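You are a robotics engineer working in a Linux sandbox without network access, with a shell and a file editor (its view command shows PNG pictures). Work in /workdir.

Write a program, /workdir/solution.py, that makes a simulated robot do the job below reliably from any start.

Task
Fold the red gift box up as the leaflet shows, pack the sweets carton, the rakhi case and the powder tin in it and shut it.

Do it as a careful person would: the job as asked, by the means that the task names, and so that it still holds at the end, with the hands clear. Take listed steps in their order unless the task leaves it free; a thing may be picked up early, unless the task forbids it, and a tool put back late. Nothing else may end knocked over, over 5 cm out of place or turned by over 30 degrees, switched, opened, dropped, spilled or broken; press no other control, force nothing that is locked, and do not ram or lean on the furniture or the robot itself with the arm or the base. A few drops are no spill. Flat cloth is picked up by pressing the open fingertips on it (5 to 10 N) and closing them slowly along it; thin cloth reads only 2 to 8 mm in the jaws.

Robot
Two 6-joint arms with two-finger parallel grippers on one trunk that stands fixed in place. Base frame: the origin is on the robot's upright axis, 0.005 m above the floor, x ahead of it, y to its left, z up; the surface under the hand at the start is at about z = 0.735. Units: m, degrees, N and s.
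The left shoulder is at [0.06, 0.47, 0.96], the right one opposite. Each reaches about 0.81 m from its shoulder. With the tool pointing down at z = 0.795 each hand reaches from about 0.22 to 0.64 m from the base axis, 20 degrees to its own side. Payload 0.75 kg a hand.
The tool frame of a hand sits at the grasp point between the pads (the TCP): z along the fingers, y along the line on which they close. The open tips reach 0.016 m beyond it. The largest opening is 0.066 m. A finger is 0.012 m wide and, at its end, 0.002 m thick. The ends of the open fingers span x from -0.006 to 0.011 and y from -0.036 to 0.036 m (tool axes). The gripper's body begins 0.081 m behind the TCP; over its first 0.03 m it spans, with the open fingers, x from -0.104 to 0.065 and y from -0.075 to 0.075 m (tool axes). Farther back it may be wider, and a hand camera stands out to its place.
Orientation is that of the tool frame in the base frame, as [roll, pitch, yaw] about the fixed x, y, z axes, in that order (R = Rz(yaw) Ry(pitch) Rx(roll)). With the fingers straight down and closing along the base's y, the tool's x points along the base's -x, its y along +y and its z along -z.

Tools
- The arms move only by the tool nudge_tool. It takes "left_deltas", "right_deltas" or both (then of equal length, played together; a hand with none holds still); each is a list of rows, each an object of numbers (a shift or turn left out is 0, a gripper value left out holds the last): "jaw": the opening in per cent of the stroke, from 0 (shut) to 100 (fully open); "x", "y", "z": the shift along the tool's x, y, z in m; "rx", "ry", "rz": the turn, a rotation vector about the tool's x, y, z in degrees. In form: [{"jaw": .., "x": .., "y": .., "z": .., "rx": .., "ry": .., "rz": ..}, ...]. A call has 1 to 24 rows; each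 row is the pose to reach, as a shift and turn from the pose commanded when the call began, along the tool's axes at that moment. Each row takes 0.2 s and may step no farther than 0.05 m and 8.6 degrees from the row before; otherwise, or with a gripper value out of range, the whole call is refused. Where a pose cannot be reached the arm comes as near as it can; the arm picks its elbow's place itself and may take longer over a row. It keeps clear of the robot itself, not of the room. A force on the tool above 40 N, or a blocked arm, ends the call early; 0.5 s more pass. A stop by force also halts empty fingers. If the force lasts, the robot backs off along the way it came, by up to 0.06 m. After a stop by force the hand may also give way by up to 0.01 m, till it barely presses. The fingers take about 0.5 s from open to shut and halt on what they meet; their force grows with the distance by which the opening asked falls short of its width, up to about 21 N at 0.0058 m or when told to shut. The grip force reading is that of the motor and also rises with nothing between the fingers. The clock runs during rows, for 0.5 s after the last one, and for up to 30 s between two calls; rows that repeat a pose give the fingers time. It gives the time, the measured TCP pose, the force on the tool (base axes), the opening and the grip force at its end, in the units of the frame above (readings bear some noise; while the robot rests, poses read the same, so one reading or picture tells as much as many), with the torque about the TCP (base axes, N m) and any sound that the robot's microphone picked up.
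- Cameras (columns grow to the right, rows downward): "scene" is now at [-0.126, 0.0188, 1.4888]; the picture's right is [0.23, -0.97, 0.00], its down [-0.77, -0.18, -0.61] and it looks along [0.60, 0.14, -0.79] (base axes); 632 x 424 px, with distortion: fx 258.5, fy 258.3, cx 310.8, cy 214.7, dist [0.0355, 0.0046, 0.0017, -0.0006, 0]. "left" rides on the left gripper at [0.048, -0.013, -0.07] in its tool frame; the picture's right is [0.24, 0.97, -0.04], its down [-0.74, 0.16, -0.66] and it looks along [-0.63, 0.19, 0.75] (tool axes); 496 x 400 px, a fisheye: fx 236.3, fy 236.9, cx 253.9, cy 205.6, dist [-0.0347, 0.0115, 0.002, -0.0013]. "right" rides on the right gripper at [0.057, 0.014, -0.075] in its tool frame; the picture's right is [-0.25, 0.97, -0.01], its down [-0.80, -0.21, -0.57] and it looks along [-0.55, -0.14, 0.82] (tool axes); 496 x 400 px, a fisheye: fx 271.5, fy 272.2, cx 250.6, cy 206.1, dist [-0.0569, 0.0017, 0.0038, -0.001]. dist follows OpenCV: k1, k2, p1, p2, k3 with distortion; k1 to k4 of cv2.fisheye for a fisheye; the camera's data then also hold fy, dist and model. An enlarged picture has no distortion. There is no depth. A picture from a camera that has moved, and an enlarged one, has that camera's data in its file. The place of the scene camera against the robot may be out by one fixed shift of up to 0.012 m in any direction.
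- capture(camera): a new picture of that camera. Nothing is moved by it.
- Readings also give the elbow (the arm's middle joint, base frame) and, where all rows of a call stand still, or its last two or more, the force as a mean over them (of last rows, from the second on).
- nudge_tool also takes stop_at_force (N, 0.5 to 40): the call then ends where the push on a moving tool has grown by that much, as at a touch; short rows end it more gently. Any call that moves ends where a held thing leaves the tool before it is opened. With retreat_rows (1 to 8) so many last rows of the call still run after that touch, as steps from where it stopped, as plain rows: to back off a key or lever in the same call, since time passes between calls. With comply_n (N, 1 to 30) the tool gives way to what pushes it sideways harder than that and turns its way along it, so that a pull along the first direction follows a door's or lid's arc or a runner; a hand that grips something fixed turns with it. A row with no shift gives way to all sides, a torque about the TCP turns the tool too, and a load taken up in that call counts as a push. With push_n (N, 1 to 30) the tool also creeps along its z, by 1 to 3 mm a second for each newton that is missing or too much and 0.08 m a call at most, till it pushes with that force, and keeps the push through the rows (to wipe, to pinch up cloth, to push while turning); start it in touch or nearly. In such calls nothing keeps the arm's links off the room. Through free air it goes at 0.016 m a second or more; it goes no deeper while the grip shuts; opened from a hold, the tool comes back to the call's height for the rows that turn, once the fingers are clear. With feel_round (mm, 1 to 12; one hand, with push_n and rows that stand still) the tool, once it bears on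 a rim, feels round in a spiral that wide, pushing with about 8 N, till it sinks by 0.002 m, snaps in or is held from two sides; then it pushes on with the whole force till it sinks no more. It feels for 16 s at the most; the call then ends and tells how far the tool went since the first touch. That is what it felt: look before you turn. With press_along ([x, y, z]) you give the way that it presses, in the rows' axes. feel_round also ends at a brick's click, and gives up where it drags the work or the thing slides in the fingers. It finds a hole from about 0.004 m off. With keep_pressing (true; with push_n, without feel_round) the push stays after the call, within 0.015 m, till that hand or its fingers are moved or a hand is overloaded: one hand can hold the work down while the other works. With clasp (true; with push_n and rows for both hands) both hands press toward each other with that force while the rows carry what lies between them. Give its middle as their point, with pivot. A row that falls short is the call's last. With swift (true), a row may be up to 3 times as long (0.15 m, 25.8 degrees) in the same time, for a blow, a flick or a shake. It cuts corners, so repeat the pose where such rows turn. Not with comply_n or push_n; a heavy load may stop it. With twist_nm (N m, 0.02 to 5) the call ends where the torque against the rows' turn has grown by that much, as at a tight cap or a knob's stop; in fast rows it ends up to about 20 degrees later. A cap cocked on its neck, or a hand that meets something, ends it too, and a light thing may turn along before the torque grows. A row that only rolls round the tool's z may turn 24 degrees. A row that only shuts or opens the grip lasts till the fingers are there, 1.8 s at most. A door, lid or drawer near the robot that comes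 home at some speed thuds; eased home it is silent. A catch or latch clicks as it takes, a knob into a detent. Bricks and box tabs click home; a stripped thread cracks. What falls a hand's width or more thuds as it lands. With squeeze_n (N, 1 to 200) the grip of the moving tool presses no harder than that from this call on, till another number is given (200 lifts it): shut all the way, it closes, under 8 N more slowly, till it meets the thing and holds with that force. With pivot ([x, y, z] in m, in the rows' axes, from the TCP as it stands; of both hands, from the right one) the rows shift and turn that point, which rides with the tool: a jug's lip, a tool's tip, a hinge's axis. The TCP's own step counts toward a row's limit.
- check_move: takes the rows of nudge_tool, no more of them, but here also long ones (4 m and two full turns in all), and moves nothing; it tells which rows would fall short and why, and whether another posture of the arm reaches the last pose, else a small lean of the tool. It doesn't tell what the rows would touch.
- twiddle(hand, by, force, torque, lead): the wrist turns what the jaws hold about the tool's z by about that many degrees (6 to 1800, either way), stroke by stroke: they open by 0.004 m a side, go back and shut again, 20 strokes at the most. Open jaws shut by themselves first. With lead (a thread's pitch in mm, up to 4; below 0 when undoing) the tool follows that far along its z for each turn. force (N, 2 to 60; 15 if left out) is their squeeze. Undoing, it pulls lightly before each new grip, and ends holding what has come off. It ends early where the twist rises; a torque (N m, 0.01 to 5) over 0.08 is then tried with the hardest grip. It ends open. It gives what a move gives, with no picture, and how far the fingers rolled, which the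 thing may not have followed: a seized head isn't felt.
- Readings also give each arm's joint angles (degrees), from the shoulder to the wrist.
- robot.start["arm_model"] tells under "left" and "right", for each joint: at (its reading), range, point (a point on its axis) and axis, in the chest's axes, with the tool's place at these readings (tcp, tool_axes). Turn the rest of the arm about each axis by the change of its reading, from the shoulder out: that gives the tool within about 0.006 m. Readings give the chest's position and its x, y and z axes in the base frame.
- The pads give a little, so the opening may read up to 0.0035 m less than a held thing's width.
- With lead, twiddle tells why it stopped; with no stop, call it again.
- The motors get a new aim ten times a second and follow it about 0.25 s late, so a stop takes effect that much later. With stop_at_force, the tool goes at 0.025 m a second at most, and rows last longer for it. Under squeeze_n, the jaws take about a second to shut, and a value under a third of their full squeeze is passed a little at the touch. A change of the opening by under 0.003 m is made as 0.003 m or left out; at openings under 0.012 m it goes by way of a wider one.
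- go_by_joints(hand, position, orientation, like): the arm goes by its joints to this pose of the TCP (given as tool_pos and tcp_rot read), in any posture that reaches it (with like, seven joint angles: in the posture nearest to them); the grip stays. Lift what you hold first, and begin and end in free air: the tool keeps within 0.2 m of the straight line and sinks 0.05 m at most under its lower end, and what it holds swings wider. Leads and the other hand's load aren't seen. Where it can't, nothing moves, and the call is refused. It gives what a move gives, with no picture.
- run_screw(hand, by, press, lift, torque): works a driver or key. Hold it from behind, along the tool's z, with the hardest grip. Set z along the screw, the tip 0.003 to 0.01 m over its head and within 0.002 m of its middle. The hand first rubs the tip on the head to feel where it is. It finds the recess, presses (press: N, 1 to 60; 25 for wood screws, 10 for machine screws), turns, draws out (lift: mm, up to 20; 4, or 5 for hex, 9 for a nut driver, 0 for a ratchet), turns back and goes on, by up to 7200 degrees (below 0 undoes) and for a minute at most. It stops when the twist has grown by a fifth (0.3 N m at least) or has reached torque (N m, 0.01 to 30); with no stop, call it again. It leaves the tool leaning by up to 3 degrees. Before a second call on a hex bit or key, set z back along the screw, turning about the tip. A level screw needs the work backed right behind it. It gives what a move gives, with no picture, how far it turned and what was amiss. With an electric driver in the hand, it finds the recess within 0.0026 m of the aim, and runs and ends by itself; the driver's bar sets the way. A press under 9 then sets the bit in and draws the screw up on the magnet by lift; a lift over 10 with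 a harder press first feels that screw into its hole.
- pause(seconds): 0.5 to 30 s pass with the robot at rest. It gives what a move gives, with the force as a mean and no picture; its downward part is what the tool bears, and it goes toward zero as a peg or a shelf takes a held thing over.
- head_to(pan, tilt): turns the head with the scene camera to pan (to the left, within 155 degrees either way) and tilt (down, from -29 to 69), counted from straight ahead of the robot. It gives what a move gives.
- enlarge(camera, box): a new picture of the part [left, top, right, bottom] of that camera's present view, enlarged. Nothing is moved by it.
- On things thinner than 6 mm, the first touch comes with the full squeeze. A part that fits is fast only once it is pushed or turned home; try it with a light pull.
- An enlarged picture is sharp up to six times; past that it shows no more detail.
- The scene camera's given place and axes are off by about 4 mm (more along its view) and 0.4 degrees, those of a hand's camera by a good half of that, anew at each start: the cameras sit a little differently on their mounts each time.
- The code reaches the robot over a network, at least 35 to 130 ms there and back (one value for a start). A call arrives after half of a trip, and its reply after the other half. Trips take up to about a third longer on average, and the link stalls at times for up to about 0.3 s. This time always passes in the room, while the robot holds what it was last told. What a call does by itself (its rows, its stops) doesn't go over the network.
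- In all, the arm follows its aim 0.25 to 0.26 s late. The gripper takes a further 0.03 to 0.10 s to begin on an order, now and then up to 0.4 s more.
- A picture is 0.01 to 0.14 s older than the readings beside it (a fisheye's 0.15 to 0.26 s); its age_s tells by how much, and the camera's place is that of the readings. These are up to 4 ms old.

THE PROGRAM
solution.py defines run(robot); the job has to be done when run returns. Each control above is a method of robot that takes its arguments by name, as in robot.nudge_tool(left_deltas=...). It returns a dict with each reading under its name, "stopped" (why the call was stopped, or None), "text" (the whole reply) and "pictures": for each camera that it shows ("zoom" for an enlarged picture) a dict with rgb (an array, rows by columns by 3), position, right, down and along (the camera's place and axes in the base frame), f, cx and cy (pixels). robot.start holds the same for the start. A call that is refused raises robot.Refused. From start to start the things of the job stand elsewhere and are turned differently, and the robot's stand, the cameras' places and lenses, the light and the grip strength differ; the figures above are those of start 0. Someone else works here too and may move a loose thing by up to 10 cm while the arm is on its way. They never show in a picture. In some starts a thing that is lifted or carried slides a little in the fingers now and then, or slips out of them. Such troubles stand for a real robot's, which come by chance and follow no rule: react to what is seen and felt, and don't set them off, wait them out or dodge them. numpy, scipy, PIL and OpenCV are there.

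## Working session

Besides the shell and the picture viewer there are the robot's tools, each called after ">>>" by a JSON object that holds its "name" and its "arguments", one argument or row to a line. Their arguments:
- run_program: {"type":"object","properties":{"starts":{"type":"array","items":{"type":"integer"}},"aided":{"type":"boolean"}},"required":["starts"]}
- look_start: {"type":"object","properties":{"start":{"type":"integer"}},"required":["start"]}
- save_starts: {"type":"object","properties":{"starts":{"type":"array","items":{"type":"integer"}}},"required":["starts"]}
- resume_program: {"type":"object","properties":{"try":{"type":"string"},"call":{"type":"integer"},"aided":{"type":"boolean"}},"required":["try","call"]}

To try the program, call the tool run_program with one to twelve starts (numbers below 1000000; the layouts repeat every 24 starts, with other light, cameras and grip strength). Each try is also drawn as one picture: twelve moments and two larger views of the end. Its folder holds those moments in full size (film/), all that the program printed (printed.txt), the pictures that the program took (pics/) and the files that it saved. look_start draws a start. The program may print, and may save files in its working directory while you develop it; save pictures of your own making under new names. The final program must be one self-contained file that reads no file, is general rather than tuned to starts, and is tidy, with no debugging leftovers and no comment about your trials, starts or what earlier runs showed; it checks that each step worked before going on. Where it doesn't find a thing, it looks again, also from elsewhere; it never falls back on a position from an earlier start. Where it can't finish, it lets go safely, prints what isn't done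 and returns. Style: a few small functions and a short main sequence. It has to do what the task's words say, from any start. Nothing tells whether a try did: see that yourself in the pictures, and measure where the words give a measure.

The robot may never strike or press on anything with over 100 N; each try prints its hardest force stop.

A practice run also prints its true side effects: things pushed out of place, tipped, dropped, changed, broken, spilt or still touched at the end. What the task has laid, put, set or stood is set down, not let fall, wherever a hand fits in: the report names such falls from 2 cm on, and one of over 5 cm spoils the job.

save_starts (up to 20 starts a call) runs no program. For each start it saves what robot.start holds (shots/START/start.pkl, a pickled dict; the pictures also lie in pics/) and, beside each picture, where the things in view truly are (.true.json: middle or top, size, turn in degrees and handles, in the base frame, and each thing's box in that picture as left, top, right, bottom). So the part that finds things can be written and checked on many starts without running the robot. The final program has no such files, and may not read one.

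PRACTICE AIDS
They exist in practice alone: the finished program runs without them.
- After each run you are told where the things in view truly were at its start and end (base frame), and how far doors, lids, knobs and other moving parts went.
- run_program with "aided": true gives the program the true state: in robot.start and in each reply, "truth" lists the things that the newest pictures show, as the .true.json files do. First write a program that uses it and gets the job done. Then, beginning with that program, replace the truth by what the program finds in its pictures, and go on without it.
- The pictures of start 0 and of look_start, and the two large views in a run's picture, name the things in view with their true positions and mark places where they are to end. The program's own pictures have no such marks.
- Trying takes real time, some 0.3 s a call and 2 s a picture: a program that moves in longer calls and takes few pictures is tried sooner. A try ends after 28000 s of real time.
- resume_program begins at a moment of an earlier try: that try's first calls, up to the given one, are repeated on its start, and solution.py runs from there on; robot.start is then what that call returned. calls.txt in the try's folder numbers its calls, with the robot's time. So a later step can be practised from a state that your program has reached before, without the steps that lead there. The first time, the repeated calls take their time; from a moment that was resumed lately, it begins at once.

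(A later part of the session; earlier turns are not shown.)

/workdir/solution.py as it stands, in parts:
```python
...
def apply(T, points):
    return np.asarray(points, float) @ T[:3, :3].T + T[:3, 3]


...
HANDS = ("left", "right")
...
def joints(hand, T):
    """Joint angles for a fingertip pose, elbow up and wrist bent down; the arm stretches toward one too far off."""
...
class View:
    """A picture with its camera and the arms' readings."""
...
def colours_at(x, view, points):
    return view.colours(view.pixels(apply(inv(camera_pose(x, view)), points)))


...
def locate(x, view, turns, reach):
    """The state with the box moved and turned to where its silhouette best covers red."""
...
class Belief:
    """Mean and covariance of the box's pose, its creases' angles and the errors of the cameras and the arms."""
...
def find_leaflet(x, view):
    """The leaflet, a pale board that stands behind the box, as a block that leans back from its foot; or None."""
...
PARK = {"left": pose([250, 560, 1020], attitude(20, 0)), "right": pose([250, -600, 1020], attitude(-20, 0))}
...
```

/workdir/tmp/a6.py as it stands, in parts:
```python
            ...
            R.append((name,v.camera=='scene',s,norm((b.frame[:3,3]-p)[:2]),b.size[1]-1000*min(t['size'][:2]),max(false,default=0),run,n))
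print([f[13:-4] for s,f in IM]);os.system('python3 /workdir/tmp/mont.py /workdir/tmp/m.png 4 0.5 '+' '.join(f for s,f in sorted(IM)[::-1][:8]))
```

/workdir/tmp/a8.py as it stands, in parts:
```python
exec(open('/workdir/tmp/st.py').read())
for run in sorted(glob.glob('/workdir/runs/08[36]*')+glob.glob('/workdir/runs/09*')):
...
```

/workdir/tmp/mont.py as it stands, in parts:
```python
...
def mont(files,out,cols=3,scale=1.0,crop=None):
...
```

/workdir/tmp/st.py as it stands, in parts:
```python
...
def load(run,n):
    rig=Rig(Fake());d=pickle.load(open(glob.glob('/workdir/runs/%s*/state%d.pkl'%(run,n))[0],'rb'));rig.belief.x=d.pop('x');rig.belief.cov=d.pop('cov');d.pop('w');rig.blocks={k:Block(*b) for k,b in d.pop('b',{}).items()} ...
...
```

```bash
cd /workdir && cat src/e_work.py src/g_pack.py src/h_main.py
```

```text
# ---------------------------------------------------------------- working on the box, with poses in its frame

# What a hand has to do: any one of some ways, each a list of poses, taken either way round; each later way costs a toll more.
# It may have to press down there with a force.
Need = namedtuple("Need", "hand opening ways toll force", defaults=[0, 0])
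SIDES = {"far side": pose((91, 0, CARD / 2), rot(-90 * Z)), "near side": pose((-91, 0, CARD / 2), rot(90 * Z))}
BEFORE = pose(-50 * Z)
DWELL = 9
STEEP = 43


def folded(angles):
    return panel_frames(np.eye(4), angles)


def astride(point, opening=0, tilt=0):
    """Jaws that close along y, tilted about x, with the fingertip of lesser y on a point (the other for a negative opening)."""
    return pose(point, rot(X * tilt)) @ pose(Y * opening / 2, DOWN)


def slewed(way, yaws):
    """Variants of a way, with the hand turned about the vertical through its fingertips."""
    return [[about(T[:3, 3], Z * yaw) @ T for T in way] for yaw in yaws]


def choose(rig, need, boxes, other=None):
    """The way that leaves the most room with the box at some poses: its cramp and its poses."""
    ways = [[T @ flip for T in way] for way in need.ways for flip in FLIPS]
    cramps = [rig.cramp(need.hand, [box @ T for box in boxes for T in way], need.opening, other, need.force) + k // 2 * need.toll
              for k, way in enumerate(ways)]
    return min(cramps), ways[np.argmin(cramps)]


def best_way(rig, need, beside=()):
    """The poses of the way that leaves the most room, also to the other hand at some poses."""
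    box = rig.belief.box
    return choose(rig, need, [box], rig.other_arm(need.hand, [box @ T for T in beside]))[1]


def follow(rig, hand, *path, push=(0, 0, 0), **options):
    box = rig.belief.box
    rig.move(hand, *[box @ T for T in path], push=box[:3, :3] @ push, **options)


def approach(rig, hand, T, jaw, doubts=()):
    """Go to a pose in free air, and make sure from there that the box is still in its place."""
    rig.travel(hand, rig.belief.box @ T, jaw=jaw, rest=1)
    rig.settle(hand, ASTRAY)
    moved = rig.look(hand, doubts=doubts)
    require(moved < 40, "the box was moved")
    if moved > 8:
        follow(rig, hand, T)


def press(rig, need, force, beside=()):
    """Hold the box down; returns the hand's pose."""
    T = best_way(rig, need, beside)[0]
    approach(rig, need.hand, raised(T, 60), need.opening)
    follow(rig, need.hand, raised(T, 12))
    rig.settle(need.hand, 1.2)
    follow(rig, need.hand, T, step=4, push=-force * Z)
    return T


def side_grip(rig, name, y=0):
    """The pose for pinching a side that stands; it leaves the side leaning out, clear of the lid's wing."""
    return pose(Y * y) @ SIDES[name] @ pose(R=rot(X * min(rig.belief.angles[name] - 90, -3))) @ astride(25 * Z)


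def sliding(rig, sides):
    angles = rig.belief.angles
    clear_of_lid = np.clip(angles["back"] + angles["lid"] - 55, 0, 50)
    grips = [side_grip(rig, name, clear_of_lid) for name in sides if angles[name] > STEEP]
    return Need("right", 36, [[grip @ BEFORE, grip] for grip in grips])


def slide(rig, goal, grips):
    """Pinch a side and slide the box to another pose."""
    rig.park("left")
    before, grip = choose(rig, grips, [rig.belief.box, goal])[1]
    approach(rig, "right", before, 36)
    follow(rig, "right", grip, step=15)
    require(rig.grip("right", 0) > 0.3, "the right hand missed the side")
    start = rig.belief.box
    rig.belief.x[[0, 1, 5]] = *goal[:2, 3], bearing(goal[:3, 0])
    rig.move("right", *[blend(start, goal, t) @ raised(grip, 2) for t in np.linspace(0, 1, 5)], goal @ grip, step=10)
    rig.grip("right", 30)
    rig.withdraw("right", 70)
    rig.look("right", shift=10)


def make_room(rig, *needs):
    """If the hands would be cramped or the board is in the way, and a side stands to take it by, slide the box to a better place.

    Returns how often it was slid."""
    belief, grips = rig.belief, sliding(rig, SIDES)
    points = apply(inv(belief.box), edges_in_space(belief.x)[0][::3])
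    borne = np.r_[0.85 * PANELS["floor"][1], [(0, -150, 0), (0, points[:, 1].max(), 0)]]
    floor = Block(belief.box, np.ptp(PANELS["floor"][1], axis=0))
    outside = [block for block in [DECK, *rig.blocks.values()] if floor.distance(block.frame[:3, 3], 2) > 0]

    def clearances(box):
        return np.array([block.clearance(apply(box, points)) + 10 for block in outside] + [rig.on_table(apply(box, borne)) + PLENTY + 15])

    def moved(change):
        return belief.box @ pose([*change[:2], 0], rot(Z * change[2] / 3))

    def cramp(box):
        return sum(choose(rig, need, [box])[0] for need in needs) + shortfall(rig.blocks["board"].clearance(apply(box, points)) + 10)

    def cost(change):
        lacking = np.maximum(PLENTY - clearances(belief.box), 0)
        passing = np.min([clearances(moved(t * change)) + (1 - t) * lacking for t in (1 / 3, 2 / 3, 1)], axis=0)
        return 3 * shortfall(passing) + 10 * norm(change) + choose(rig, grips, [belief.box, moved(change)])[0] + cramp(moved(change))

    for slides in range(3):
        worthwhile = 0.7 * cramp(belief.box) - 1500
        if not grips.ways or worthwhile < choose(rig, grips, [belief.box])[0]:
            return slides
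        start = min(np.array(list(product((0, -70, 50), (0, -60, 60), (0, -60, 60)))), key=cost)
        best = minimize(cost, start, method="Nelder-Mead", options={"initial_simplex": start + 25 * np.eye(4, 3), "maxfev": 70})
        if best.fun > worthwhile:
            return slides
        slide(rig, moved(best.x), grips)
    return 3


def ramp(start, end, n=12):
    """States of the creases on the way from one to another."""
    return [start | {name: start[name] + t * (end[name] - start[name]) for name in end} for t in np.linspace(0, 1, n)]


def crease(rig, hand, name, grip, peak, rest):
    """Carry a pinched panel until its creases are overbent, let them take a set, bring it back to about that and let go."""
    angles = rig.belief.angles
    for key in rest:
        rig.belief.expect(key, rest[key], 8)
    follow(rig, hand, *[folded(state)[name] @ grip for state in ramp(angles, peak)], step=10)
    rig.wait(DWELL)
    follow(rig, hand, *[folded(state)[name] @ grip for state in ramp(angles | peak, rest, 6)], step=12)
    rig.grip(hand, 26)
    rig.withdraw(hand, 60)


def bending(name, grips, angles, peak):
    frames = [folded(state)[name] for state in ramp(angles, peak, 6)]
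    return Need("right", 20, [[frames[0] @ grip @ BEFORE] + [T @ grip for T in frames] for grip in grips], 500)


def bend(rig, name, grips, peak, rest):
    """Pinch a panel that stands free at one of some grips, given on the flat blank, and crease it."""
    def panel():
        return folded(rig.belief.angles)[name]

    grip = inv(panel()) @ best_way(rig, bending(name, grips, rig.belief.angles, peak))[1]
    approach(rig, "right", panel() @ grip @ BEFORE, 32)
    follow(rig, "right", panel() @ grip @ pose(-35 * Z), panel() @ grip, step=15)
    require(rig.grip("right", 0, 10) > 0.3, f"the right hand missed the {name}")
    crease(rig, "right", name, grip, peak, rest)
    rig.look("right", doubts=[name, "flap"] if "wing" in name else [name])


# ---------------------------------------------------------------- packing

SLOTS = {"sweets carton": (0, -36, CARD), "rakhi case": (-30, 27, CARD), "powder tin": (36, 27, CARD)}
BEHIND_FLAP = 60.5
FINGER_GAP = 4
GENTLE = 15
EASY = 10000


def obstacles(rig, name):
    """The box's standing panels and the other gifts, as blocks."""
    panels = [Block(T @ pose((corners.min(0) + corners.max(0)) / 2), np.ptp(corners, axis=0))
              for T, (parent, corners) in zip(rig.belief.frames.values(), PANELS.values()) if parent]
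    return panels + [block for other, block in rig.blocks.items() if other in GIFTS and other != name]


def turns(name):
    return [pose(R=rot(Z * angle)) for angle in range(0, 360, GIFTS[name].symmetry or 45)]


def holds(rig, name, frame):
    """For each hand and lean, the roomiest pose that holds a gift at a place: its cramp, and the pose."""
    blocks, opening, best = obstacles(rig, name), min(66, rig.blocks[name].size[1] + 2 * FINGER_GAP), {}
    for hand, lean in product(HANDS, (0, 12, -12, 25, -25, 40, -40)):
        options = []
        for turn in turns(name):
            T = frame @ turn @ pose(Z * (4 + abs(lean) / 15), attitude(0, lean))
            centres, radii = arm_balls(hand, joints(hand, T), opening)
            room = min((block.distance(centres) - radii).min() for block in blocks)
            options.append((rig.cramp(hand, [T, raised(T, 65)]) + shortfall(3 * room + 8) + 20 * abs(lean), T))
        best[hand, lean] = min(options, key=lambda option: option[0])
    return best


def transfer(starts, ends):
    """The best hold to carry a gift with from one place to another: cramp, hand and the poses at both."""
    key = min(starts, key=lambda key: starts[key][0] + ends[key][0])
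    return starts[key][0] + ends[key][0], key[0], starts[key][1], ends[key][1]


def free_places(rig, name):
    """Some places for a gift, wholly on the board or wholly on the table, that are in easy reach of both hands."""
    size, board, places = rig.blocks[name].size, rig.blocks["board"], []
    blocks = obstacles(rig, name) + [rig.blocks["leaflet"]]
    rim = outline(GIFTS["rakhi case"], size)[0][::4]
    for point, yaw in product(grid(range(260, 560, 20), np.arange(-220, 200, 20)).reshape(-1, 3), range(0, GIFTS[name].symmetry or 1, 45)):
        frame = pose(ground(rig, point, name), rot(Z * yaw))
        points = apply(frame, rim)
        edge = board.distance(points, 2)
        if (edge.max() < 0 or edge.min() > 14) and rig.on_table(points[::4]) > 0:
            room = min(block.distance(points + 12 * Z).min() for block in blocks)
            stretch = max(norm((point - SHOULDER[hand])[:2]) - reach for hand, reach in (("right", 540), ("left", 620)))
            places += [(max(stretch, 0) - 3 * min(room, 35), frame)] * bool(room > 12)
    chosen = []
    for _, frame in sorted(places, key=lambda place: place[0]):
        if all(norm((frame - other)[:3, 3]) + norm(rotvec(inv(frame) @ other)) > 50 for other in chosen):
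            chosen.append(frame)
    return chosen[:6]


def plan_transfer(rig, name):
    """The next move of a gift, straight into its slot if that is easy, else to a place from which it is, and its cramp."""
    starts, ends = holds(rig, name, rig.blocks[name].frame), holds(rig, name, rig.belief.box @ pose(SLOTS[name]))
    plans = [transfer(starts, ends)]
    if plans[0][0] > min(cramp for cramp, _ in ends.values()) + 4000:
        for between in (holds(rig, name, frame) for frame in free_places(rig, name)):
            cramp, *move = transfer(starts, between)
            plans.append((cramp + transfer(between, ends)[0] + 2500, *move))
    cramp, *move = min(plans, key=lambda plan: plan[0])
    return cramp, name, *move


def carry(rig, name, hand, end):
    """Carry a gift to a pose of the hand, no higher than it has to be to pass over what lies on the way."""
    start, radius = rig.aimed(hand), norm(rig.blocks[name].size[:2]) / 2 + 25
    path, edges = rig.across(hand, start, end, 20), edges_in_space(rig.belief.x)[0]
    walls = edges[edges[:, 2] < rig.belief.x[2] + WALL + 5]
    for T in path:
        T[2, 3] = walls[norm(walls[:, :2] - T[:2, 3], axis=1) < radius, 2].max(initial=rig.belief.x[2] + 28) + 19
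    rig.move(hand, *path, step=21)
    rig.settle(hand, 1.2)
    rig.move(hand, raised(end, 8), step=12)
    rig.move(hand, raised(end, -1), step=3)


def move_gift(rig, name, hand, start, end):
    """Pick a gift up, after a close look at it, and set it down elsewhere."""
    seen = rig.blocks[name]
    rig.park(OTHER[hand])
    rig.travel(hand, raised(start @ pose(-50 * Z), 25), jaw=66, rest=2)
    require(sight(rig, name, rig.view(hand), seen.frame[:3, 3], 16, slack=0.15), f"the {name} was moved")
    frame = max((rig.blocks[name].frame @ turn for turn in turns(name)), key=lambda T: np.vdot(T[:3, :3], seen.frame[:3, :3]))
    frame[2, 3] = seen.frame[2, 3]
    start, width = frame @ inv(seen.frame) @ start, seen.size[1]
    rig.move(hand, raised(start, 24), jaw=min(66, width + 3 * FINGER_GAP))
    rig.settle(hand)
    now, share = refine(rig.belief.x, rig.view(hand), GIFTS[name], rig.blocks[name])
    require(share > 0.4 and norm((now.frame - frame)[:2, 3]) < 7, f"the {name} was moved")
    rig.move(hand, start, step=6)
    require(abs(rig.grip(hand, 0, GENTLE) - width) < 7, f"the fingers missed the {name}")
    try:
        carry(rig, name, hand, end)
    except Failed:
        if abs(rig.grip(hand, 0, GENTLE) - width) < 7:
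            carry(rig, name, hand, start)
        raise
    rig.grip(hand, min(66, width + 2 * FINGER_GAP), GENTLE)
    rig.move(hand, raised(end, 70), step=15, rest=1)
    rig.blocks[name] = Block(end @ inv(start) @ frame, seen.size)


PACKING = Need("right", 66, [[pose(slot, attitude(0, 0)) for slot in SLOTS.values()]])


def in_slot(rig, name):
    """Whether a gift lies in its slot, clear of where the lid's flap comes down."""
    frame = inv(rig.belief.box) @ rig.blocks[name].frame
    foremost = apply(frame, outline(GIFTS[name], rig.blocks[name].size)[0])[:, 1].max()
    return norm(frame[:3, 3] - SLOTS[name]) < 10 and foremost < BEHIND_FLAP


def find_again(rig, name):
    """Find a gift from the head or, where something hides it, from a hand that passes from its last place to the box."""
    if find_gift(rig, name):
        return
    for roll, point in product((0, 80), np.linspace(rig.blocks[name].frame[:3, 3], rig.belief.x[:3], 3)):
        hand = nearer_hand(point)
        rig.park(OTHER[hand])
        rig.travel(hand, lookout(rig, hand, apply(inv(rig.belief.box), point + 130 * Z), 0, 0, roll), jaw=66, rest=2)
        if sight(rig, name, rig.view(hand), point, 90):
            return
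    raise Failed(f"the {name} isn't in sight")


def draw_nearer(rig, name):
    """Reach over a gift with slanting fingers and draw it toward the nearer shoulder."""
    block = rig.blocks[name]
    middle = apply(block.frame, Z * (block.size[2] - 10))
    hand = nearer_hand(middle)
    out = unit((middle - SHOULDER[hand]) * [1, 1, 0])
    ahead = middle + np.outer(range(100), out)
    behind = ahead[block.distance(ahead) < 22][-1]
    path = [min((pose(behind - way * out, attitude(bearing(out), lean)) for lean in range(0, 56, 4)), key=lambda T: rig.cramp(hand, [T]))
            for way in (0, 45, 90)]
    rig.park(OTHER[hand])
    rig.travel(hand, raised(path[0], 30), jaw=28)
    rig.settle(hand, 1.2)
    rig.move(hand, *path, step=6)
    rig.move(hand, pose(10 * out + 40 * Z) @ path[-1])


def easiest_move(rig, names):
    plans = []
    for name in names:
        if all(cramp > EASY for cramp, *_ in plans):
            plans.append(plan_transfer(rig, name))
    return min(plans, key=lambda plan: plan[0])[1:]


def pack(rig):
    """Set the gifts down in their slots, by way of a place between the hands if need be, until all are seen there."""
    for _ in range(20):
        rig.look()
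        make_room(rig, PACKING)
        for name in GIFTS:
            find_again(rig, name)
        waiting = [name for name in GIFTS if not in_slot(rig, name)]
        if not waiting:
            rig.blocks = {name: block for name, block in rig.blocks.items() if name not in GIFTS}
            return
        name, hand, start, end = easiest_move(rig, waiting)
        try:
            if min(rig.margins(hand, start)) < 0:
                draw_nearer(rig, name)
            else:
                move_gift(rig, name, hand, start, end)
            rig.park(hand)
        except Failed:
            let_go(rig)
    raise Failed("the gifts aren't all in their places")

# ---------------------------------------------------------------- the job

LID_DOUBTS = [sweep("back", "lid", flap=0) + sweep("back", "lid", flap=60), "flap", *WING_GRIPS]
STEPS = [("find the box and the gifts", survey, []),
         ("raise the sides", raise_sides, []),
         ("bring the box between the hands", bring_in_left, []),
         ("turn the front ears in", lambda rig: turn_ears(rig, "front", ON_INNER_WALL), ["far front ear", "near front ear"]),
         ("raise and lock the front wall", lock_front, [sweep("front", "inner", rim=8) + [TRAY]]),
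         ("turn the back ears in", lambda rig: turn_ears(rig, "back", ON_RIM), ["far back ear", "near back ear"]),
         ("raise the back wall and crease the lid", crease_lid, LID_DOUBTS),
         ("pack the gifts", pack, []),
         ("shut the lid", shut, LID_DOUBTS)]


def take_stock(rig, doubts):
    """See from the head, and then from a hand as well, where the box is and how its creases stand."""
    rig.belief.expect("pitch", 0, 0.01)
    for name, angle in rig.belief.angles.items():
        rig.belief.expect(name, angle, 0.5 if name in TRAY and "click" in rig.heard else 0.1 + abs(angle) / 20)
    rig.look(doubts=doubts[:1], shift=10)
    rig.travel("right", lookout(rig, "right", (0, -50, rig.clear_height() - rig.belief.x[2] + 40), 0, 0, -45), jaw=66, rest=2)
    rig.look("right", doubts=doubts)
    rig.park("right")


def attempt(rig, step, doubts):
    """Do a step; after a mishap let go, take stock and try again. Returns the last complaint, if any."""
    complaint = None
    for _ in range(7):
        try:
            rig.retrying = bool(complaint)
            if rig.retrying and rig.table is not None:
                take_stock(rig, doubts)
            return step(rig)
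        except (Failed, rig.robot.Refused) as mishap:
            complaint = str(mishap)
            let_go(rig)
    return complaint


def run(robot):
    rig = Rig(robot)
    for k, (_, step, doubts) in enumerate(STEPS):
        if complaint := attempt(rig, step, doubts):
            print(f"Stopped because {complaint}. Not done:", "; ".join(what for what, _, _ in STEPS[k:]))
            return
    let_go(rig)
    print("The box is folded, packed and shut.")
```

```bash
cd /workdir && cat src/f_fold.py
```

```text
# ---------------------------------------------------------------- folding

WALL = 52


def rocking(name, y, inset, tilt, opening=66, height=0):
    """Jaws astride a side, with the inner fingertip on the floor, some way in from the crease."""
    return pose(Y * y) @ SIDES[name] @ astride((0, -inset, CARD / 2 + height), opening, tilt)


def stroking(name, angle):
    if angle > STEEP:
        return Need("right", 50, [[rocking(name, y, 26, most * t, 66 - 50 * t) for t in np.linspace(0, 1, 5)]
                                  for most, y in product((40, 30, 20), (0, -44, 44))], 1200)
    return Need("right", 50, [[rocking(name, y, 3, tilt, 50) for tilt in np.linspace(0, most, 5)]
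                              for most, y in product((43, 36, 29), (0, -48, 48))], 1200)


def rock_side(rig, name, angle, way):
    """Pin the floor with one fingertip and rock the hand about it, so that the other finger takes a side up by its edge.

    A low side is squeezed so that its edge doesn't slip; a steep one is pushed on past upright."""
    extent, most, steep = WALL * np.cos(np.radians(angle)), min(lean_of(way[-1]), 36 + angle), angle > STEEP
    inset = min(35, 59 - extent) if steep else max(3, 7 - angle / 4)
    at, wide, down = partial(rocking, name, way[0][1, 3], inset), inset + extent + 7, -(22 if steep else 16) * Z
    rig.belief.expect(name, 86 if steep else 0.85 * angle + most / 2, 10)
    for ear in name.replace("side", "front ear"), name.replace("side", "back ear"):
        rig.belief.expect(ear, 0, 5 if steep else 0.01)
    follow(rig, "right", at(-1.9, wide, 45 + angle / 2), at(-1.9, wide, 12), jaw=wide)
    follow(rig, "right", at(-1.9, wide, 5), step=5)
    rig.settle("right")
    follow(rig, "right", at(-1.9, wide), step=3, push=down)
    try:
        if steep:
            jaws = [inset + 19, 0.53 * inset / np.sin(np.radians(33 + most))]
            follow(rig, "right", at(min(most, 24), jaws[0]), at(most, jaws[1]), step=3, push=down, jaw=jaws, squeeze=9)
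        else:
            path = [at(tilt, wide - 7 - tilt / 8) for tilt in np.r_[-1.9, -1.9:-0.1:10j, 2:14:5j, 17:most:7j]]
            follow(rig, "right", *path, step=4, push=down, jaw=wide - 16, squeeze=4.5)
        rig.wait(DWELL if steep else 4)
    finally:
        rig.grip("right", rig.opening("right") + 4, 9)
        tilt = min(lean_of(rig.aimed("right")), 35)
        follow(rig, "right", at(tilt, wide), step=4, push=down, jaw=[wide], squeeze=9)
        follow(rig, "right", at(tilt, wide, 25))


def raise_sides(rig):
    def angle():
        return max(0, rig.belief.angles[name])

    for name in sorted(SIDES, key=lambda side: choose(rig, stroking(side, 0), [rig.belief.box])[0]):
        make_room(rig, stroking(name, angle()))
        for _ in range(16):
            approach(rig, "right", raised(best_way(rig, stroking(name, angle()))[0], 45 + angle() / 2), 66, [name])
            if angle() > 82:
                break
            try:
                if not make_room(rig, stroking(name, angle())):
                    rock_side(rig, name, angle(), best_way(rig, stroking(name, angle())))
            except Failed:
                let_go(rig)
        require(angle() > 76, f"the {name} doesn't stay up")


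def ear_grips(name):
    side, end = np.sign(PANELS[name][1][2, :2])
    return [pose((122 * side, 118 * end, CARD / 2), np.c_[side * Y, -Z, -side * X] @ rot(Y * lean * side * end)) for lean in (20, 0)]


def ear_needs(rig, end):
    return {name: bending(name, ear_grips(name), rig.belief.angles, {name: 145}) for name in (f"far {end} ear", f"near {end} ear")}


def turn_ears(rig, end, hold):
    """Turn the two ears at one end in, to a little under a right angle, while the left hand holds the box."""
    needs = ear_needs(rig, end)
    make_room(rig, hold._replace(ways=hold.ways[:3]), *needs.values())
    rig.park("right")
    press(rig, hold, 14, [raised(T, height) for need in needs.values() for T in best_way(rig, need) for height in (0, 55)])
    for name in needs:
        side = PANELS[name][0]
        for peak in 143, 152, 160:
            if rig.belief.angles[name] < 74:
                bend(rig, name, ear_grips(name), {name: peak, side: 90}, {name: 85, side: rig.belief.angles[side]})
        require(74 <= rig.belief.angles[name], f"the {name} doesn't stay in")
    rig.park("left")


def front_point(front, slope, radius, below=0, x=-50):
    """A point of the inner wall, which has some slope, when the front wall is raised by an angle."""
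    return np.array([x, 74.5, CARD / 2]) + rot(X * front) @ Y * 57 + rot(X * slope) @ [0, radius, -below]


def holding_inner_wall(front, slope):
    return astride(front_point(front, slope, 29), 0, slope - 90)


def rolled(angle):
    return about(91 * X, Y * angle)


ROLL = 28
ON_INNER_WALL = Need("left", 0, [[pose((x, 168, CARD), attitude(azimuth, lean, roll))]
                                 for x, lean, azimuth, roll in product((0, -65, 65), (30, 18, 40), (-75, -100, -50), (0, 90, 45))])
TAKING_INNER_WALL = Need("left", 56, [[rolled(ROLL) @ astride((-50, 160, 3), 0, -58), holding_inner_wall(0, slope),
                                       holding_inner_wall(72, slope - 11)] for slope in (73, 65, 57)], 6000)
ON_FLOOR = Need("right", 66, [[astride((x, -105, CARD), 66)] for x in (-35, -15)])


def lifting(rig):
    return Need("right", 36, [[rolled(angle) @ side_grip(rig, "near side", -20) for angle in (0, ROLL)]])


def bring_in_left(rig):
    """Bring the box to where both hands can work on its front, and calibrate the left arm there."""
    make_room(rig, TAKING_INNER_WALL, ON_FLOOR, lifting(rig), *ear_needs(rig, "front").values())
    rig.park("right")
    calibrate(rig, "left")


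def take_inner_wall(rig):
    """The right hand lifts the box by its near side, so that the left one can pinch the inner wall and set the box down by it."""
    belief, grip = rig.belief, best_way(rig, lifting(rig))[0]
    approach(rig, "right", raised(grip, 55), 36)
    follow(rig, "right", grip, step=15)
    rig.grip("right", 0)
    follow(rig, "right", *[rolled(angle) @ grip for angle in np.linspace(0, ROLL, 5)], step=10)
    try:
        beneath = best_way(rig, TAKING_INNER_WALL)[0]
        rig.travel("left", belief.box @ pose(60 * Y) @ beneath, jaw=56)
        follow(rig, "left", beneath, step=15)
        follow(rig, "left", rolled(ROLL) @ astride((-50, 157, 12), 0, -58), step=5, jaw=[22])
        require(rig.grip("left", 0, 14) > 0.4, "the left hand missed the inner wall")
    except Failed:
        follow(rig, "left", pose((0, 60, 30)) @ inv(belief.box) @ rig.aimed("left"), jaw=50)
        follow(rig, "right", rolled(ROLL / 2) @ grip, grip, step=10)
        raise
    rig.grip("right", 30)
    rig.withdraw("right", 50)
    follow(rig, "left", rolled(ROLL / 2) @ holding_inner_wall(0, 45), holding_inner_wall(0, 50), step=8)
    for name, angle in ("front", 2), ("rim", 2), ("inner", 45):
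        belief.expect(name, angle, 2)
    rig.look(shift=10)


def raise_front(rig):
    """Carry the front wall up by the inner wall, so that it stays part way up."""
    if rig.belief.angles["front"] < 24:
        make_room(rig, TAKING_INNER_WALL, ON_FLOOR, lifting(rig))
        take_inner_wall(rig)
        press(rig, ON_FLOOR, 20)
        grip = astride(((inv(rig.belief.box) @ rig.aimed("left"))[0, 3], 160.4, CARD / 2), 0, -90)
        slope = 90 - lean_of(choose(rig, TAKING_INNER_WALL, [rig.belief.box])[1][1])
        follow(rig, "left", folded({"inner": slope})["inner"] @ grip, step=5, rest=12)
        rig.belief.expect("inner", slope - 3, 5)
        crease(rig, "left", "inner", grip, {"front": 72, "rim": 0, "inner": slope - 83}, {"front": 40, "rim": 0, "inner": slope - 58})
        rig.look("left", doubts=["front"])
    require(rig.belief.angles["front"] >= 24, "the front wall doesn't stay up")


def curling(front, slope, radius, opening):
    """Open jaws with the upper fingertip behind the inner wall; the lower one stays clear of the box."""
    return astride(front_point(front, slope, radius, 1, -62), opening, -40)


def on_rim(x, lean, pitch=0):
    """Shut fingers that lie aslant on the front wall's rim, with the box pitched up on its front edge."""
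    return astride([x, 60.25, -4.5] + rot(-X * pitch) @ Z * 53.5, 0, -lean)


CURL = (21, 21, 52), (28, 28, 40), (50, 70, 39), (66, 98, 39), (78, 128, 37), (83, 155, 34), (85, 178, 31), (86, 195, 29), (86, 215, 28)
CURL_OPENINGS = 20, 26, 52, 52, 52, 52, 52, 52, 52
CLAMPING = Need("right", 44, [[astride((62, 47, z), 44) for z in (95, 44, 25, 14, 4)]])
ON_CREST = Need("left", 0, slewed([raised(on_rim(-62, 48), 2)], (12, 24)), force=30)
ON_RIM = Need("left", 0, slewed([on_rim(-20, 52)], (0, 12, -12)) + slewed([on_rim(-45, 52)], (0, 12, 24)), force=15)
TRAY = {name: 89.7 for name in ("front", "rim", "inner", *SIDES, "far front ear", "near front ear")}


def roll_inner_wall(rig):
    """While the right hand pins the floor, the left one pushes the front wall up and the inner wall over the ears, and holds it there."""
    belief = rig.belief
    bent = belief.angles["rim"] + belief.angles["inner"]
    curl = [curling(front, max(slope, front + bent), radius, opening) for (front, slope, radius), opening in zip(CURL, CURL_OPENINGS)]
    rolling = Need("left", 50, slewed(curl, (12, 24)))
    make_room(rig, rolling, ON_FLOOR, CLAMPING, ON_CREST)
    if not norm(rig.push["right"]):
        press(rig, ON_FLOOR, 20)
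    curl = best_way(rig, rolling, best_way(rig, CLAMPING, curl[-1:]))
    approach(rig, "left", raised(curl[0], 10), CURL_OPENINGS[0])
    follow(rig, "left", *curl, jaw=CURL_OPENINGS, step=7)
    require(rig.lag("left") < 20, "the inner wall doesn't roll over")
    for name, angle, spread in ("front", 87, 5), ("rim", 12, 5), ("inner", 108, 15):
        belief.expect(name, angle, spread)


def pinch_inner_wall(rig):
    """The right hand takes the rolled wall over from the left one and pinches it against the ears."""
    belief, clamp = rig.belief, best_way(rig, CLAMPING)
    approach(rig, "right", clamp[0], CLAMPING.opening)
    aside = front_point(belief.angles["front"], 0, 0)[1] - 74.5
    above, touching, *depths = [pose(aside * Y) @ T for T in clamp]
    follow(rig, "right", above)
    rig.settle("right", 1.5)
    follow(rig, "right", touching, step=8)
    require(rig.lag("right") < 8, "the inner wall is caught on the ears")
    follow(rig, "right", depths[0], step=6)
    if not rig.parked("left"):
        holding = inv(belief.box) @ rig.aimed("left")
        follow(rig, "left", pose((0, 8, 18)) @ holding, pose((0, 50, 60)) @ holding, jaw=rig.opening("left") + 6)
    for lower in depths[1:]:
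        if rig.grip("right", 0) < 7:
            break
        rig.grip("right", rig.opening("right") + 5)
        follow(rig, "right", lower, step=4)
    require(3 < rig.grip("right", 0) < 9, "the inner wall doesn't go down")
    belief.x[:3] = apply(belief.box, (aside - 3) * Y)
    for name, angle in TRAY.items():
        belief.expect(name, angle, 1)


def latch(rig):
    """With the rolled wall pinched and pressed down, ease the pinch until the tabs spring into their slots."""
    crest = press(rig, ON_CREST, 10)
    for force, opening in product((26, 30, 20, 33), (7, 7.5, 6.5)):
        follow(rig, "left", crest, step=4, push=-force * Z, rest=3)
        rig.grip("right", opening)
        if rig.heard.count("click") > 1:
            return
        rig.grip("right", 0)
    require("click" in rig.heard, "the inner wall's tabs don't click home")


def lock_front(rig):
    """Push the front wall up, roll the inner wall over the ears and click its tabs home."""
    if rig.belief.angles["front"] < 80:
        raise_front(rig)
        roll_inner_wall(rig)
        rig.heard = ""
    if "click" not in rig.heard:
        pinch_inner_wall(rig)
        latch(rig)
        rig.park("left")
        rig.grip("right", 26)
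        rig.withdraw("right", 90)
        rig.look("right", doubts=["front"])
    require(rig.belief.angles["front"] >= 80, "the front wall sprang open")


FLAP_GRIP = pose((0, -293, CARD / 2), attitude(90, 90, -90))
PITCH = 18
LID_PEAK = {"back": 90, "lid": 30, "flap": 0}
TAKING_FLAP = Need("right", 50, [[pose(point, attitude(90, 55, -90)) for point in ((0, -340, 125), (0, -290, 85))]
                                 + [folded(angles)["flap"] @ FLAP_GRIP for angles in ({"back": 50, "lid": 17}, LID_PEAK)]])
WING_GRIPS = {name: [pose((122 * s, -234, CARD / 2), attitude(90 + s * lean, 90, 90)) for lean in (20, 10)]
              for name, s in (("far wing", 1), ("near wing", -1))}
WINGS = [bending(name, grips, {"back": 37, "lid": 16, name: 0}, {name: 153}) for name, grips in WING_GRIPS.items()]


def raise_back(rig):
    """The left hand tips the tray on its front edge, so that the right one can pinch the flap and raise the back wall by it."""
    def pitch(*angles):
        for angle in angles:
            shift = (on_rim(0, 0, angle) - on_rim(0, 0))[:3, 3]
            follow(rig, "left", pose(shift) @ rim, step=3, push=rot(-X * (max(angle, 3) - 3)) @ Z * -15)

    belief = rig.belief
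    if belief.angles["back"] < 24:
        make_room(rig, ON_RIM, TAKING_FLAP, *WINGS)
        rig.travel("right", belief.box @ best_way(rig, TAKING_FLAP)[0], jaw=50)
        rim = press(rig, ON_RIM, 15)
        pitch(PITCH / 3, PITCH * 2 / 3, PITCH)
        for name, angle in ("pitch", PITCH - 2), ("back", -3), ("lid", -1), ("flap", -1), ("far wing", 0), ("near wing", 0):
            belief.expect(name, angle + belief.angles.get(name, 0), 3)
        rig.look("right")
        R = attitude(90, 55, -90)
        end = apply(inv(belief.box) @ belief.frames["flap"], (0, -313.3, CARD / 2))
        belief.expect("pitch", 0, 0.01)
        require(end[2] > 45, "the tray didn't tip")
        follow(rig, "right", pose(end - 25 * R[:, 2], R), pose(end + 20 * R[:, 2], R), step=15)
        rig.grip("right", 0, 12)
        for name, angle in ("back", 25), ("lid", 8), ("flap", 5):
            belief.expect(name, angle, 3)
        follow(rig, "right", folded(belief.angles)["flap"] @ FLAP_GRIP, step=12)
        pitch(PITCH / 2, 0)
        crease(rig, "right", "flap", FLAP_GRIP, LID_PEAK, {"back": 42, "lid": 17, "flap": 0})
        rig.look("right", doubts=["back"])
    require(belief.angles["back"] >= 24, "the back wall doesn't stay up")


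def crease_lid(rig):
    """Fold the lid's wings and its flap in."""
    belief = rig.belief
    raise_back(rig)
    for name, enough in [("far wing", 85), ("near wing", 85), ("flap", 56)]:
        for more in 0, 6, 12:
            if belief.angles[name] < enough:
                if not norm(rig.push["left"]):
                    make_room(rig, ON_RIM, *WINGS)
                    press(rig, ON_RIM, 15)
                lid = {key: belief.angles[key] for key in ("back", "lid")}
                if name == "flap":
                    bend(rig, name, [pose((20, -298, CARD / 2), attitude(90, 90, 90))],
                         {key: angle - 4 for key, angle in lid.items()} | {name: 108 + more}, lid | {name: 63})
                else:
                    bend(rig, name, WING_GRIPS[name], {name: 153 + more}, lid | {name: 90})
        require(belief.angles[name] >= enough - 6, f"the {name} doesn't stay in")
    rig.park("left")


def tucking(back, lid, flap, x=50):
    """Open jaws that span the lid's corner, one fingertip on the flap and the other finger on the lid."""
    point = apply(folded({"back": back, "lid": lid, "flap": flap})["flap"], (x, -296, 0))
    return astride(point, -58, min(50, 180 - back - lid - np.degrees(np.arcsin(27 * np.sin(np.radians(flap)) / 58))))


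def on_lid(lid, tilt):
    return astride(apply(folded({"back": 90, "lid": lid})["lid"], (50, -212, 0)), 58, tilt)


LID_DOWN = 177.5
TIP_ON_RIM = Need("left", 0, [[pose((-76, 71, 53.5), attitude(azimuth, 36, 90))] for azimuth in (-60, -45)])
SHUTTING = [tucking(72, 32, 65), tucking(89, 60, 100), tucking(89, 78, 106), on_lid(90, 0)]


def tuck(rig):
    """Carry the lid over by its corner, so that the wings slip in; bend the flap in behind the front wall; push the lid down."""
    def now():
        return [rig.belief.angles[name] for name in ("back", "lid", "flap")]

    shutting = Need("right", 58, [[tucking(*now()) @ pose(-60 * Z), *SHUTTING]])
    make_room(rig, TIP_ON_RIM, shutting)
    way = best_way(rig, shutting, TIP_ON_RIM.ways[0])
    approach(rig, "right", way[0], 58, ["flap"])
    require(now()[2] > 45, "the flap has opened")
    rim = press(rig, TIP_ON_RIM, 12, way)
    back, lid, flap = now()
    stages = [(back, lid, flap), (54, 24, flap + 5), (72, 32, flap + 5), (82, 37, flap + 5), (89, 42, 75), (90, 48, 88),
              (90, 54, 100), (89, 60, 110), (88, 65, 114), (88, 71, 114), (87, 76, 113), (89, 78, 106)]
    path = [tucking(*stage) for stage in stages if sum(stage[:2]) >= back + lid]
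    follow(rig, "right", path[0] @ pose(-40 * Z))
    follow(rig, "right", *path, on_lid(78, 15), step=8)
    for name in "back", "lid", "flap", "far back ear", "near back ear":
        rig.belief.expect(name, 89, 2 if "ear" in name else 6)
    follow(rig, "left", raised(rim, 7), pose((-30, 60, 47)) @ rim)
    follow(rig, "right", on_lid(90, 0), step=5, rest=3)
    rig.withdraw("right", 90)
    rig.park("left")


def shut(rig):
    """Shut the lid, and see that it stays down with nothing sticking out."""
    belief = rig.belief
    if rig.retrying and belief.angles["back"] < 60:
        crease_lid(rig)
        for side in SIDES:
            make_room(rig, sliding(rig, [side]))
            slide(rig, belief.box, sliding(rig, [side]))
    if belief.angles["back"] + belief.angles["lid"] <= LID_DOWN:
        tuck(rig)
    rig.look("right", doubts=[sweep("back", "lid", flap=60), "lid"])
    require(belief.angles["back"] + belief.angles["lid"] > LID_DOWN, "the lid doesn't stay down")
    views = [rig.overview(), rig.view("right")]
    for name in "flap", *WING_GRIPS:
        outside = with_angles(belief.x, likeliest(belief.x, sweep(name)[:20], views)[0])
        require(evidence(outside, views) < evidence(belief.x, views) + 30, f"the {name} is outside the box")
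```

```bash
cd /workdir && ls runs | tail -30 | tr '\n' ' '; ls runs/084_start12 runs/084_start12/film; ls runs/084_start12/pics | head -20; cat tmp/mont.py; python3 -c "
from PIL import Image;import glob
for f in sorted(glob.glob('runs/084_start12/film/*'))[-3:]: print(f,Image.open(f).size)"
```

```text
083_start1 083_start10 083_start11 083_start5 083_start7 083_start8 084_start12 084_start13 084_start14 084_start15 085_start16 085_start17 085_start18 085_start19 086_start19 087_start19 088_start20 088_start21 088_start22 088_start23 089_start20 090_start20 090_start21 091_start29 091_start30 091_start32 091_start33 091_start43 091_start44 092_start32 runs/084_start12:
calls.txt
film
film.png
pics
printed.txt
solution.py

runs/084_start12/film:
00_0s.png
01_45s.png
02_73s.png
03_121s.png
04_176s.png
05_285s.png
06_401s.png
07_606s.png
08_712s.png
09_884s.png
10_1002s.png
11_1189s.png
000_left.json
000_left.png
000_right.json
000_right.png
000_scene.json
000_scene.png
005_scene.json
005_scene.png
006_zoom.json
006_zoom.png
007_zoom.json
007_zoom.png
009_right.json
009_right.png
012_right.json
012_right.png
014_right.json
014_right.png
017_right.json
017_right.png
import sys,cv2,numpy as np
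def mont(files,out,cols=3,scale=1.0,crop=None):
    ims=[]
    for f in files:
        im=cv2.imread(f) if isinstance(f,str) else f
        if crop: im=im[crop[1]:crop[3],crop[0]:crop[2]]
        im=cv2.resize(im,None,fx=scale,fy=scale,interpolation=cv2.INTER_CUBIC if scale>1 else cv2.INTER_AREA)
        if isinstance(f,str): cv2.putText(im,f[-28:],(2,12),0,0.4,(0,255,255),1)
        ims.append(im)
    h=max(i.shape[0] for i in ims);w=max(i.shape[1] for i in ims)
    rows=(len(ims)+cols-1)//cols
    M=np.zeros((rows*h,cols*w,3),np.uint8)
    for k,im in enumerate(ims):
        M[k//cols*h:k//cols*h+im.shape[0],k%cols*w:k%cols*w+im.shape[1]]=im
    cv2.imwrite(out,M)
if __name__=='__main__':
    mont(sys.argv[4:],sys.argv[1],int(sys.argv[2]),float(sys.argv[3]))
runs/084_start12/film/09_884s.png (640, 400)
runs/084_start12/film/10_1002s.png (640, 400)
runs/084_start12/film/11_1189s.png (640, 400)
```

```bash
cd /workdir && cat runs/084_start12/pics/005_scene.json | head -c 600; echo; cat > tmp/leaf.py <<'EOF'
import sys,glob,json
sys.path.insert(0,'/workdir');sys.path.insert(0,'/workdir/tmp')
from solution import *
from mont import mont
from PIL import Image
out=[]
for d in ['083_start1']+[x.split('/')[1] for x in sorted(glob.glob('runs/08[458]_start*'))]:
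    f=sorted(glob.glob('runs/%s/pics/00[3-9]_scene.png'%d))[0]
    p=json.load(open(f[:-3]+'json'));p['rgb']=np.array(Image.open(f).convert('RGB'))
    q={h:joints(h,PARK[h]) for h in HANDS}
    v=View('scene',p,q,{h:66 for h in HANDS})
    b=Belief();b.x=locate(b.x,v,range(-180,180,4),500)
    L=find_leaflet(b.x,v)
    ys=np.arange(230,-230,-1.2);zs=np.arange(340,-10,-1.2)
    pts=np.stack(np.broadcast_arrays(-60.,ys[None,:],zs[:,None]),-1)
    im=colours_at(b.x,v,apply(L.frame,pts)).astype(np.uint8)[...,::-1].copy()
    cv2.putText(im,d,(2,12),0,0.45,(0,255,255),1);out.append(im)
mont(out[1:],'tmp/m.png',4,0.85)
EOF
python3 tmp/leaf.py
```

```text
{"position": [-0.1265, -0.0071, 1.4861], "right": [-0.0874, -0.9962, 0.0], "down": [-0.8062, 0.0707, -0.5874], "along": [0.5851, -0.0513, -0.8093], "f": 251.5, "cx": 315.1, "cy": 199.3, "fy": 250.5, "dist": [0.0811, -0.0188, -0.0022, 0.0003, 0], "model": "radial", "age_s": 0.096}
```

View /workdir/tmp/m.png

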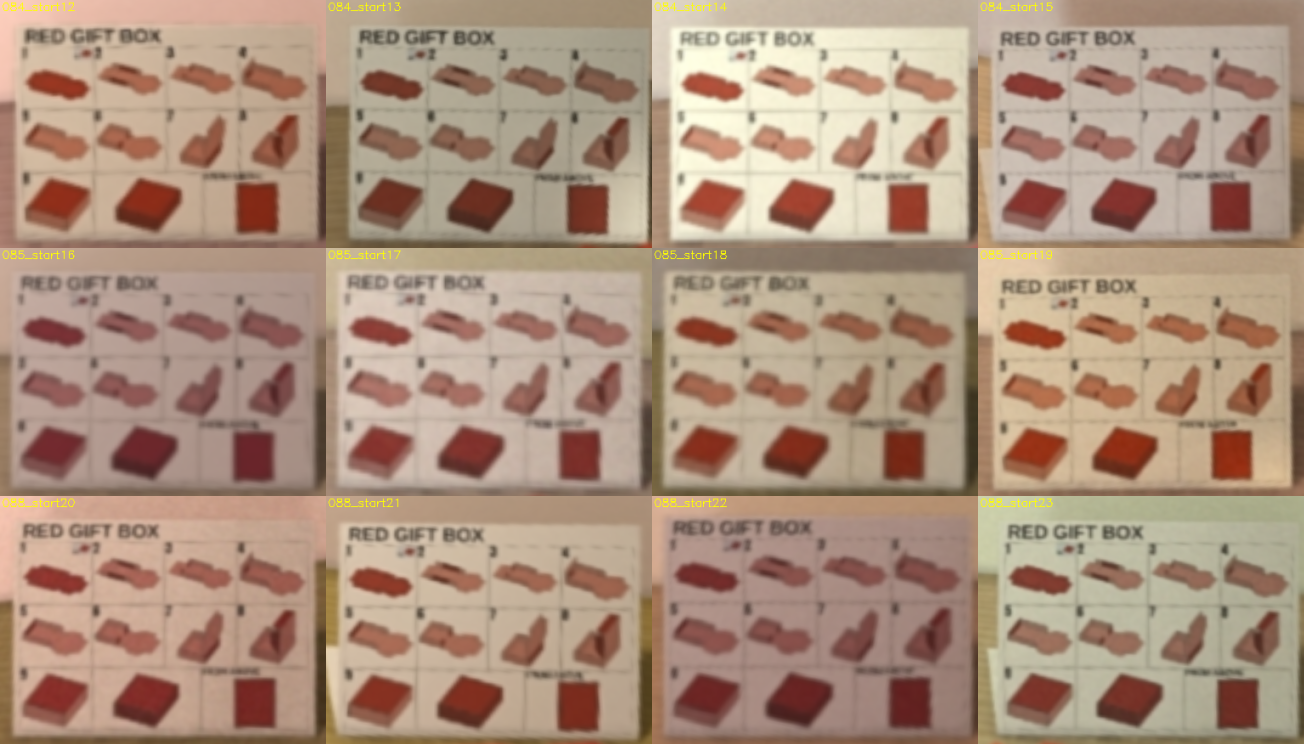

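```bash
cd /workdir && ./fin && cp solution.py old/final_093.py && grep -n "truth\|pickle\|open(" solution.py
```

```text
 1769 11104 85696 solution.py
```

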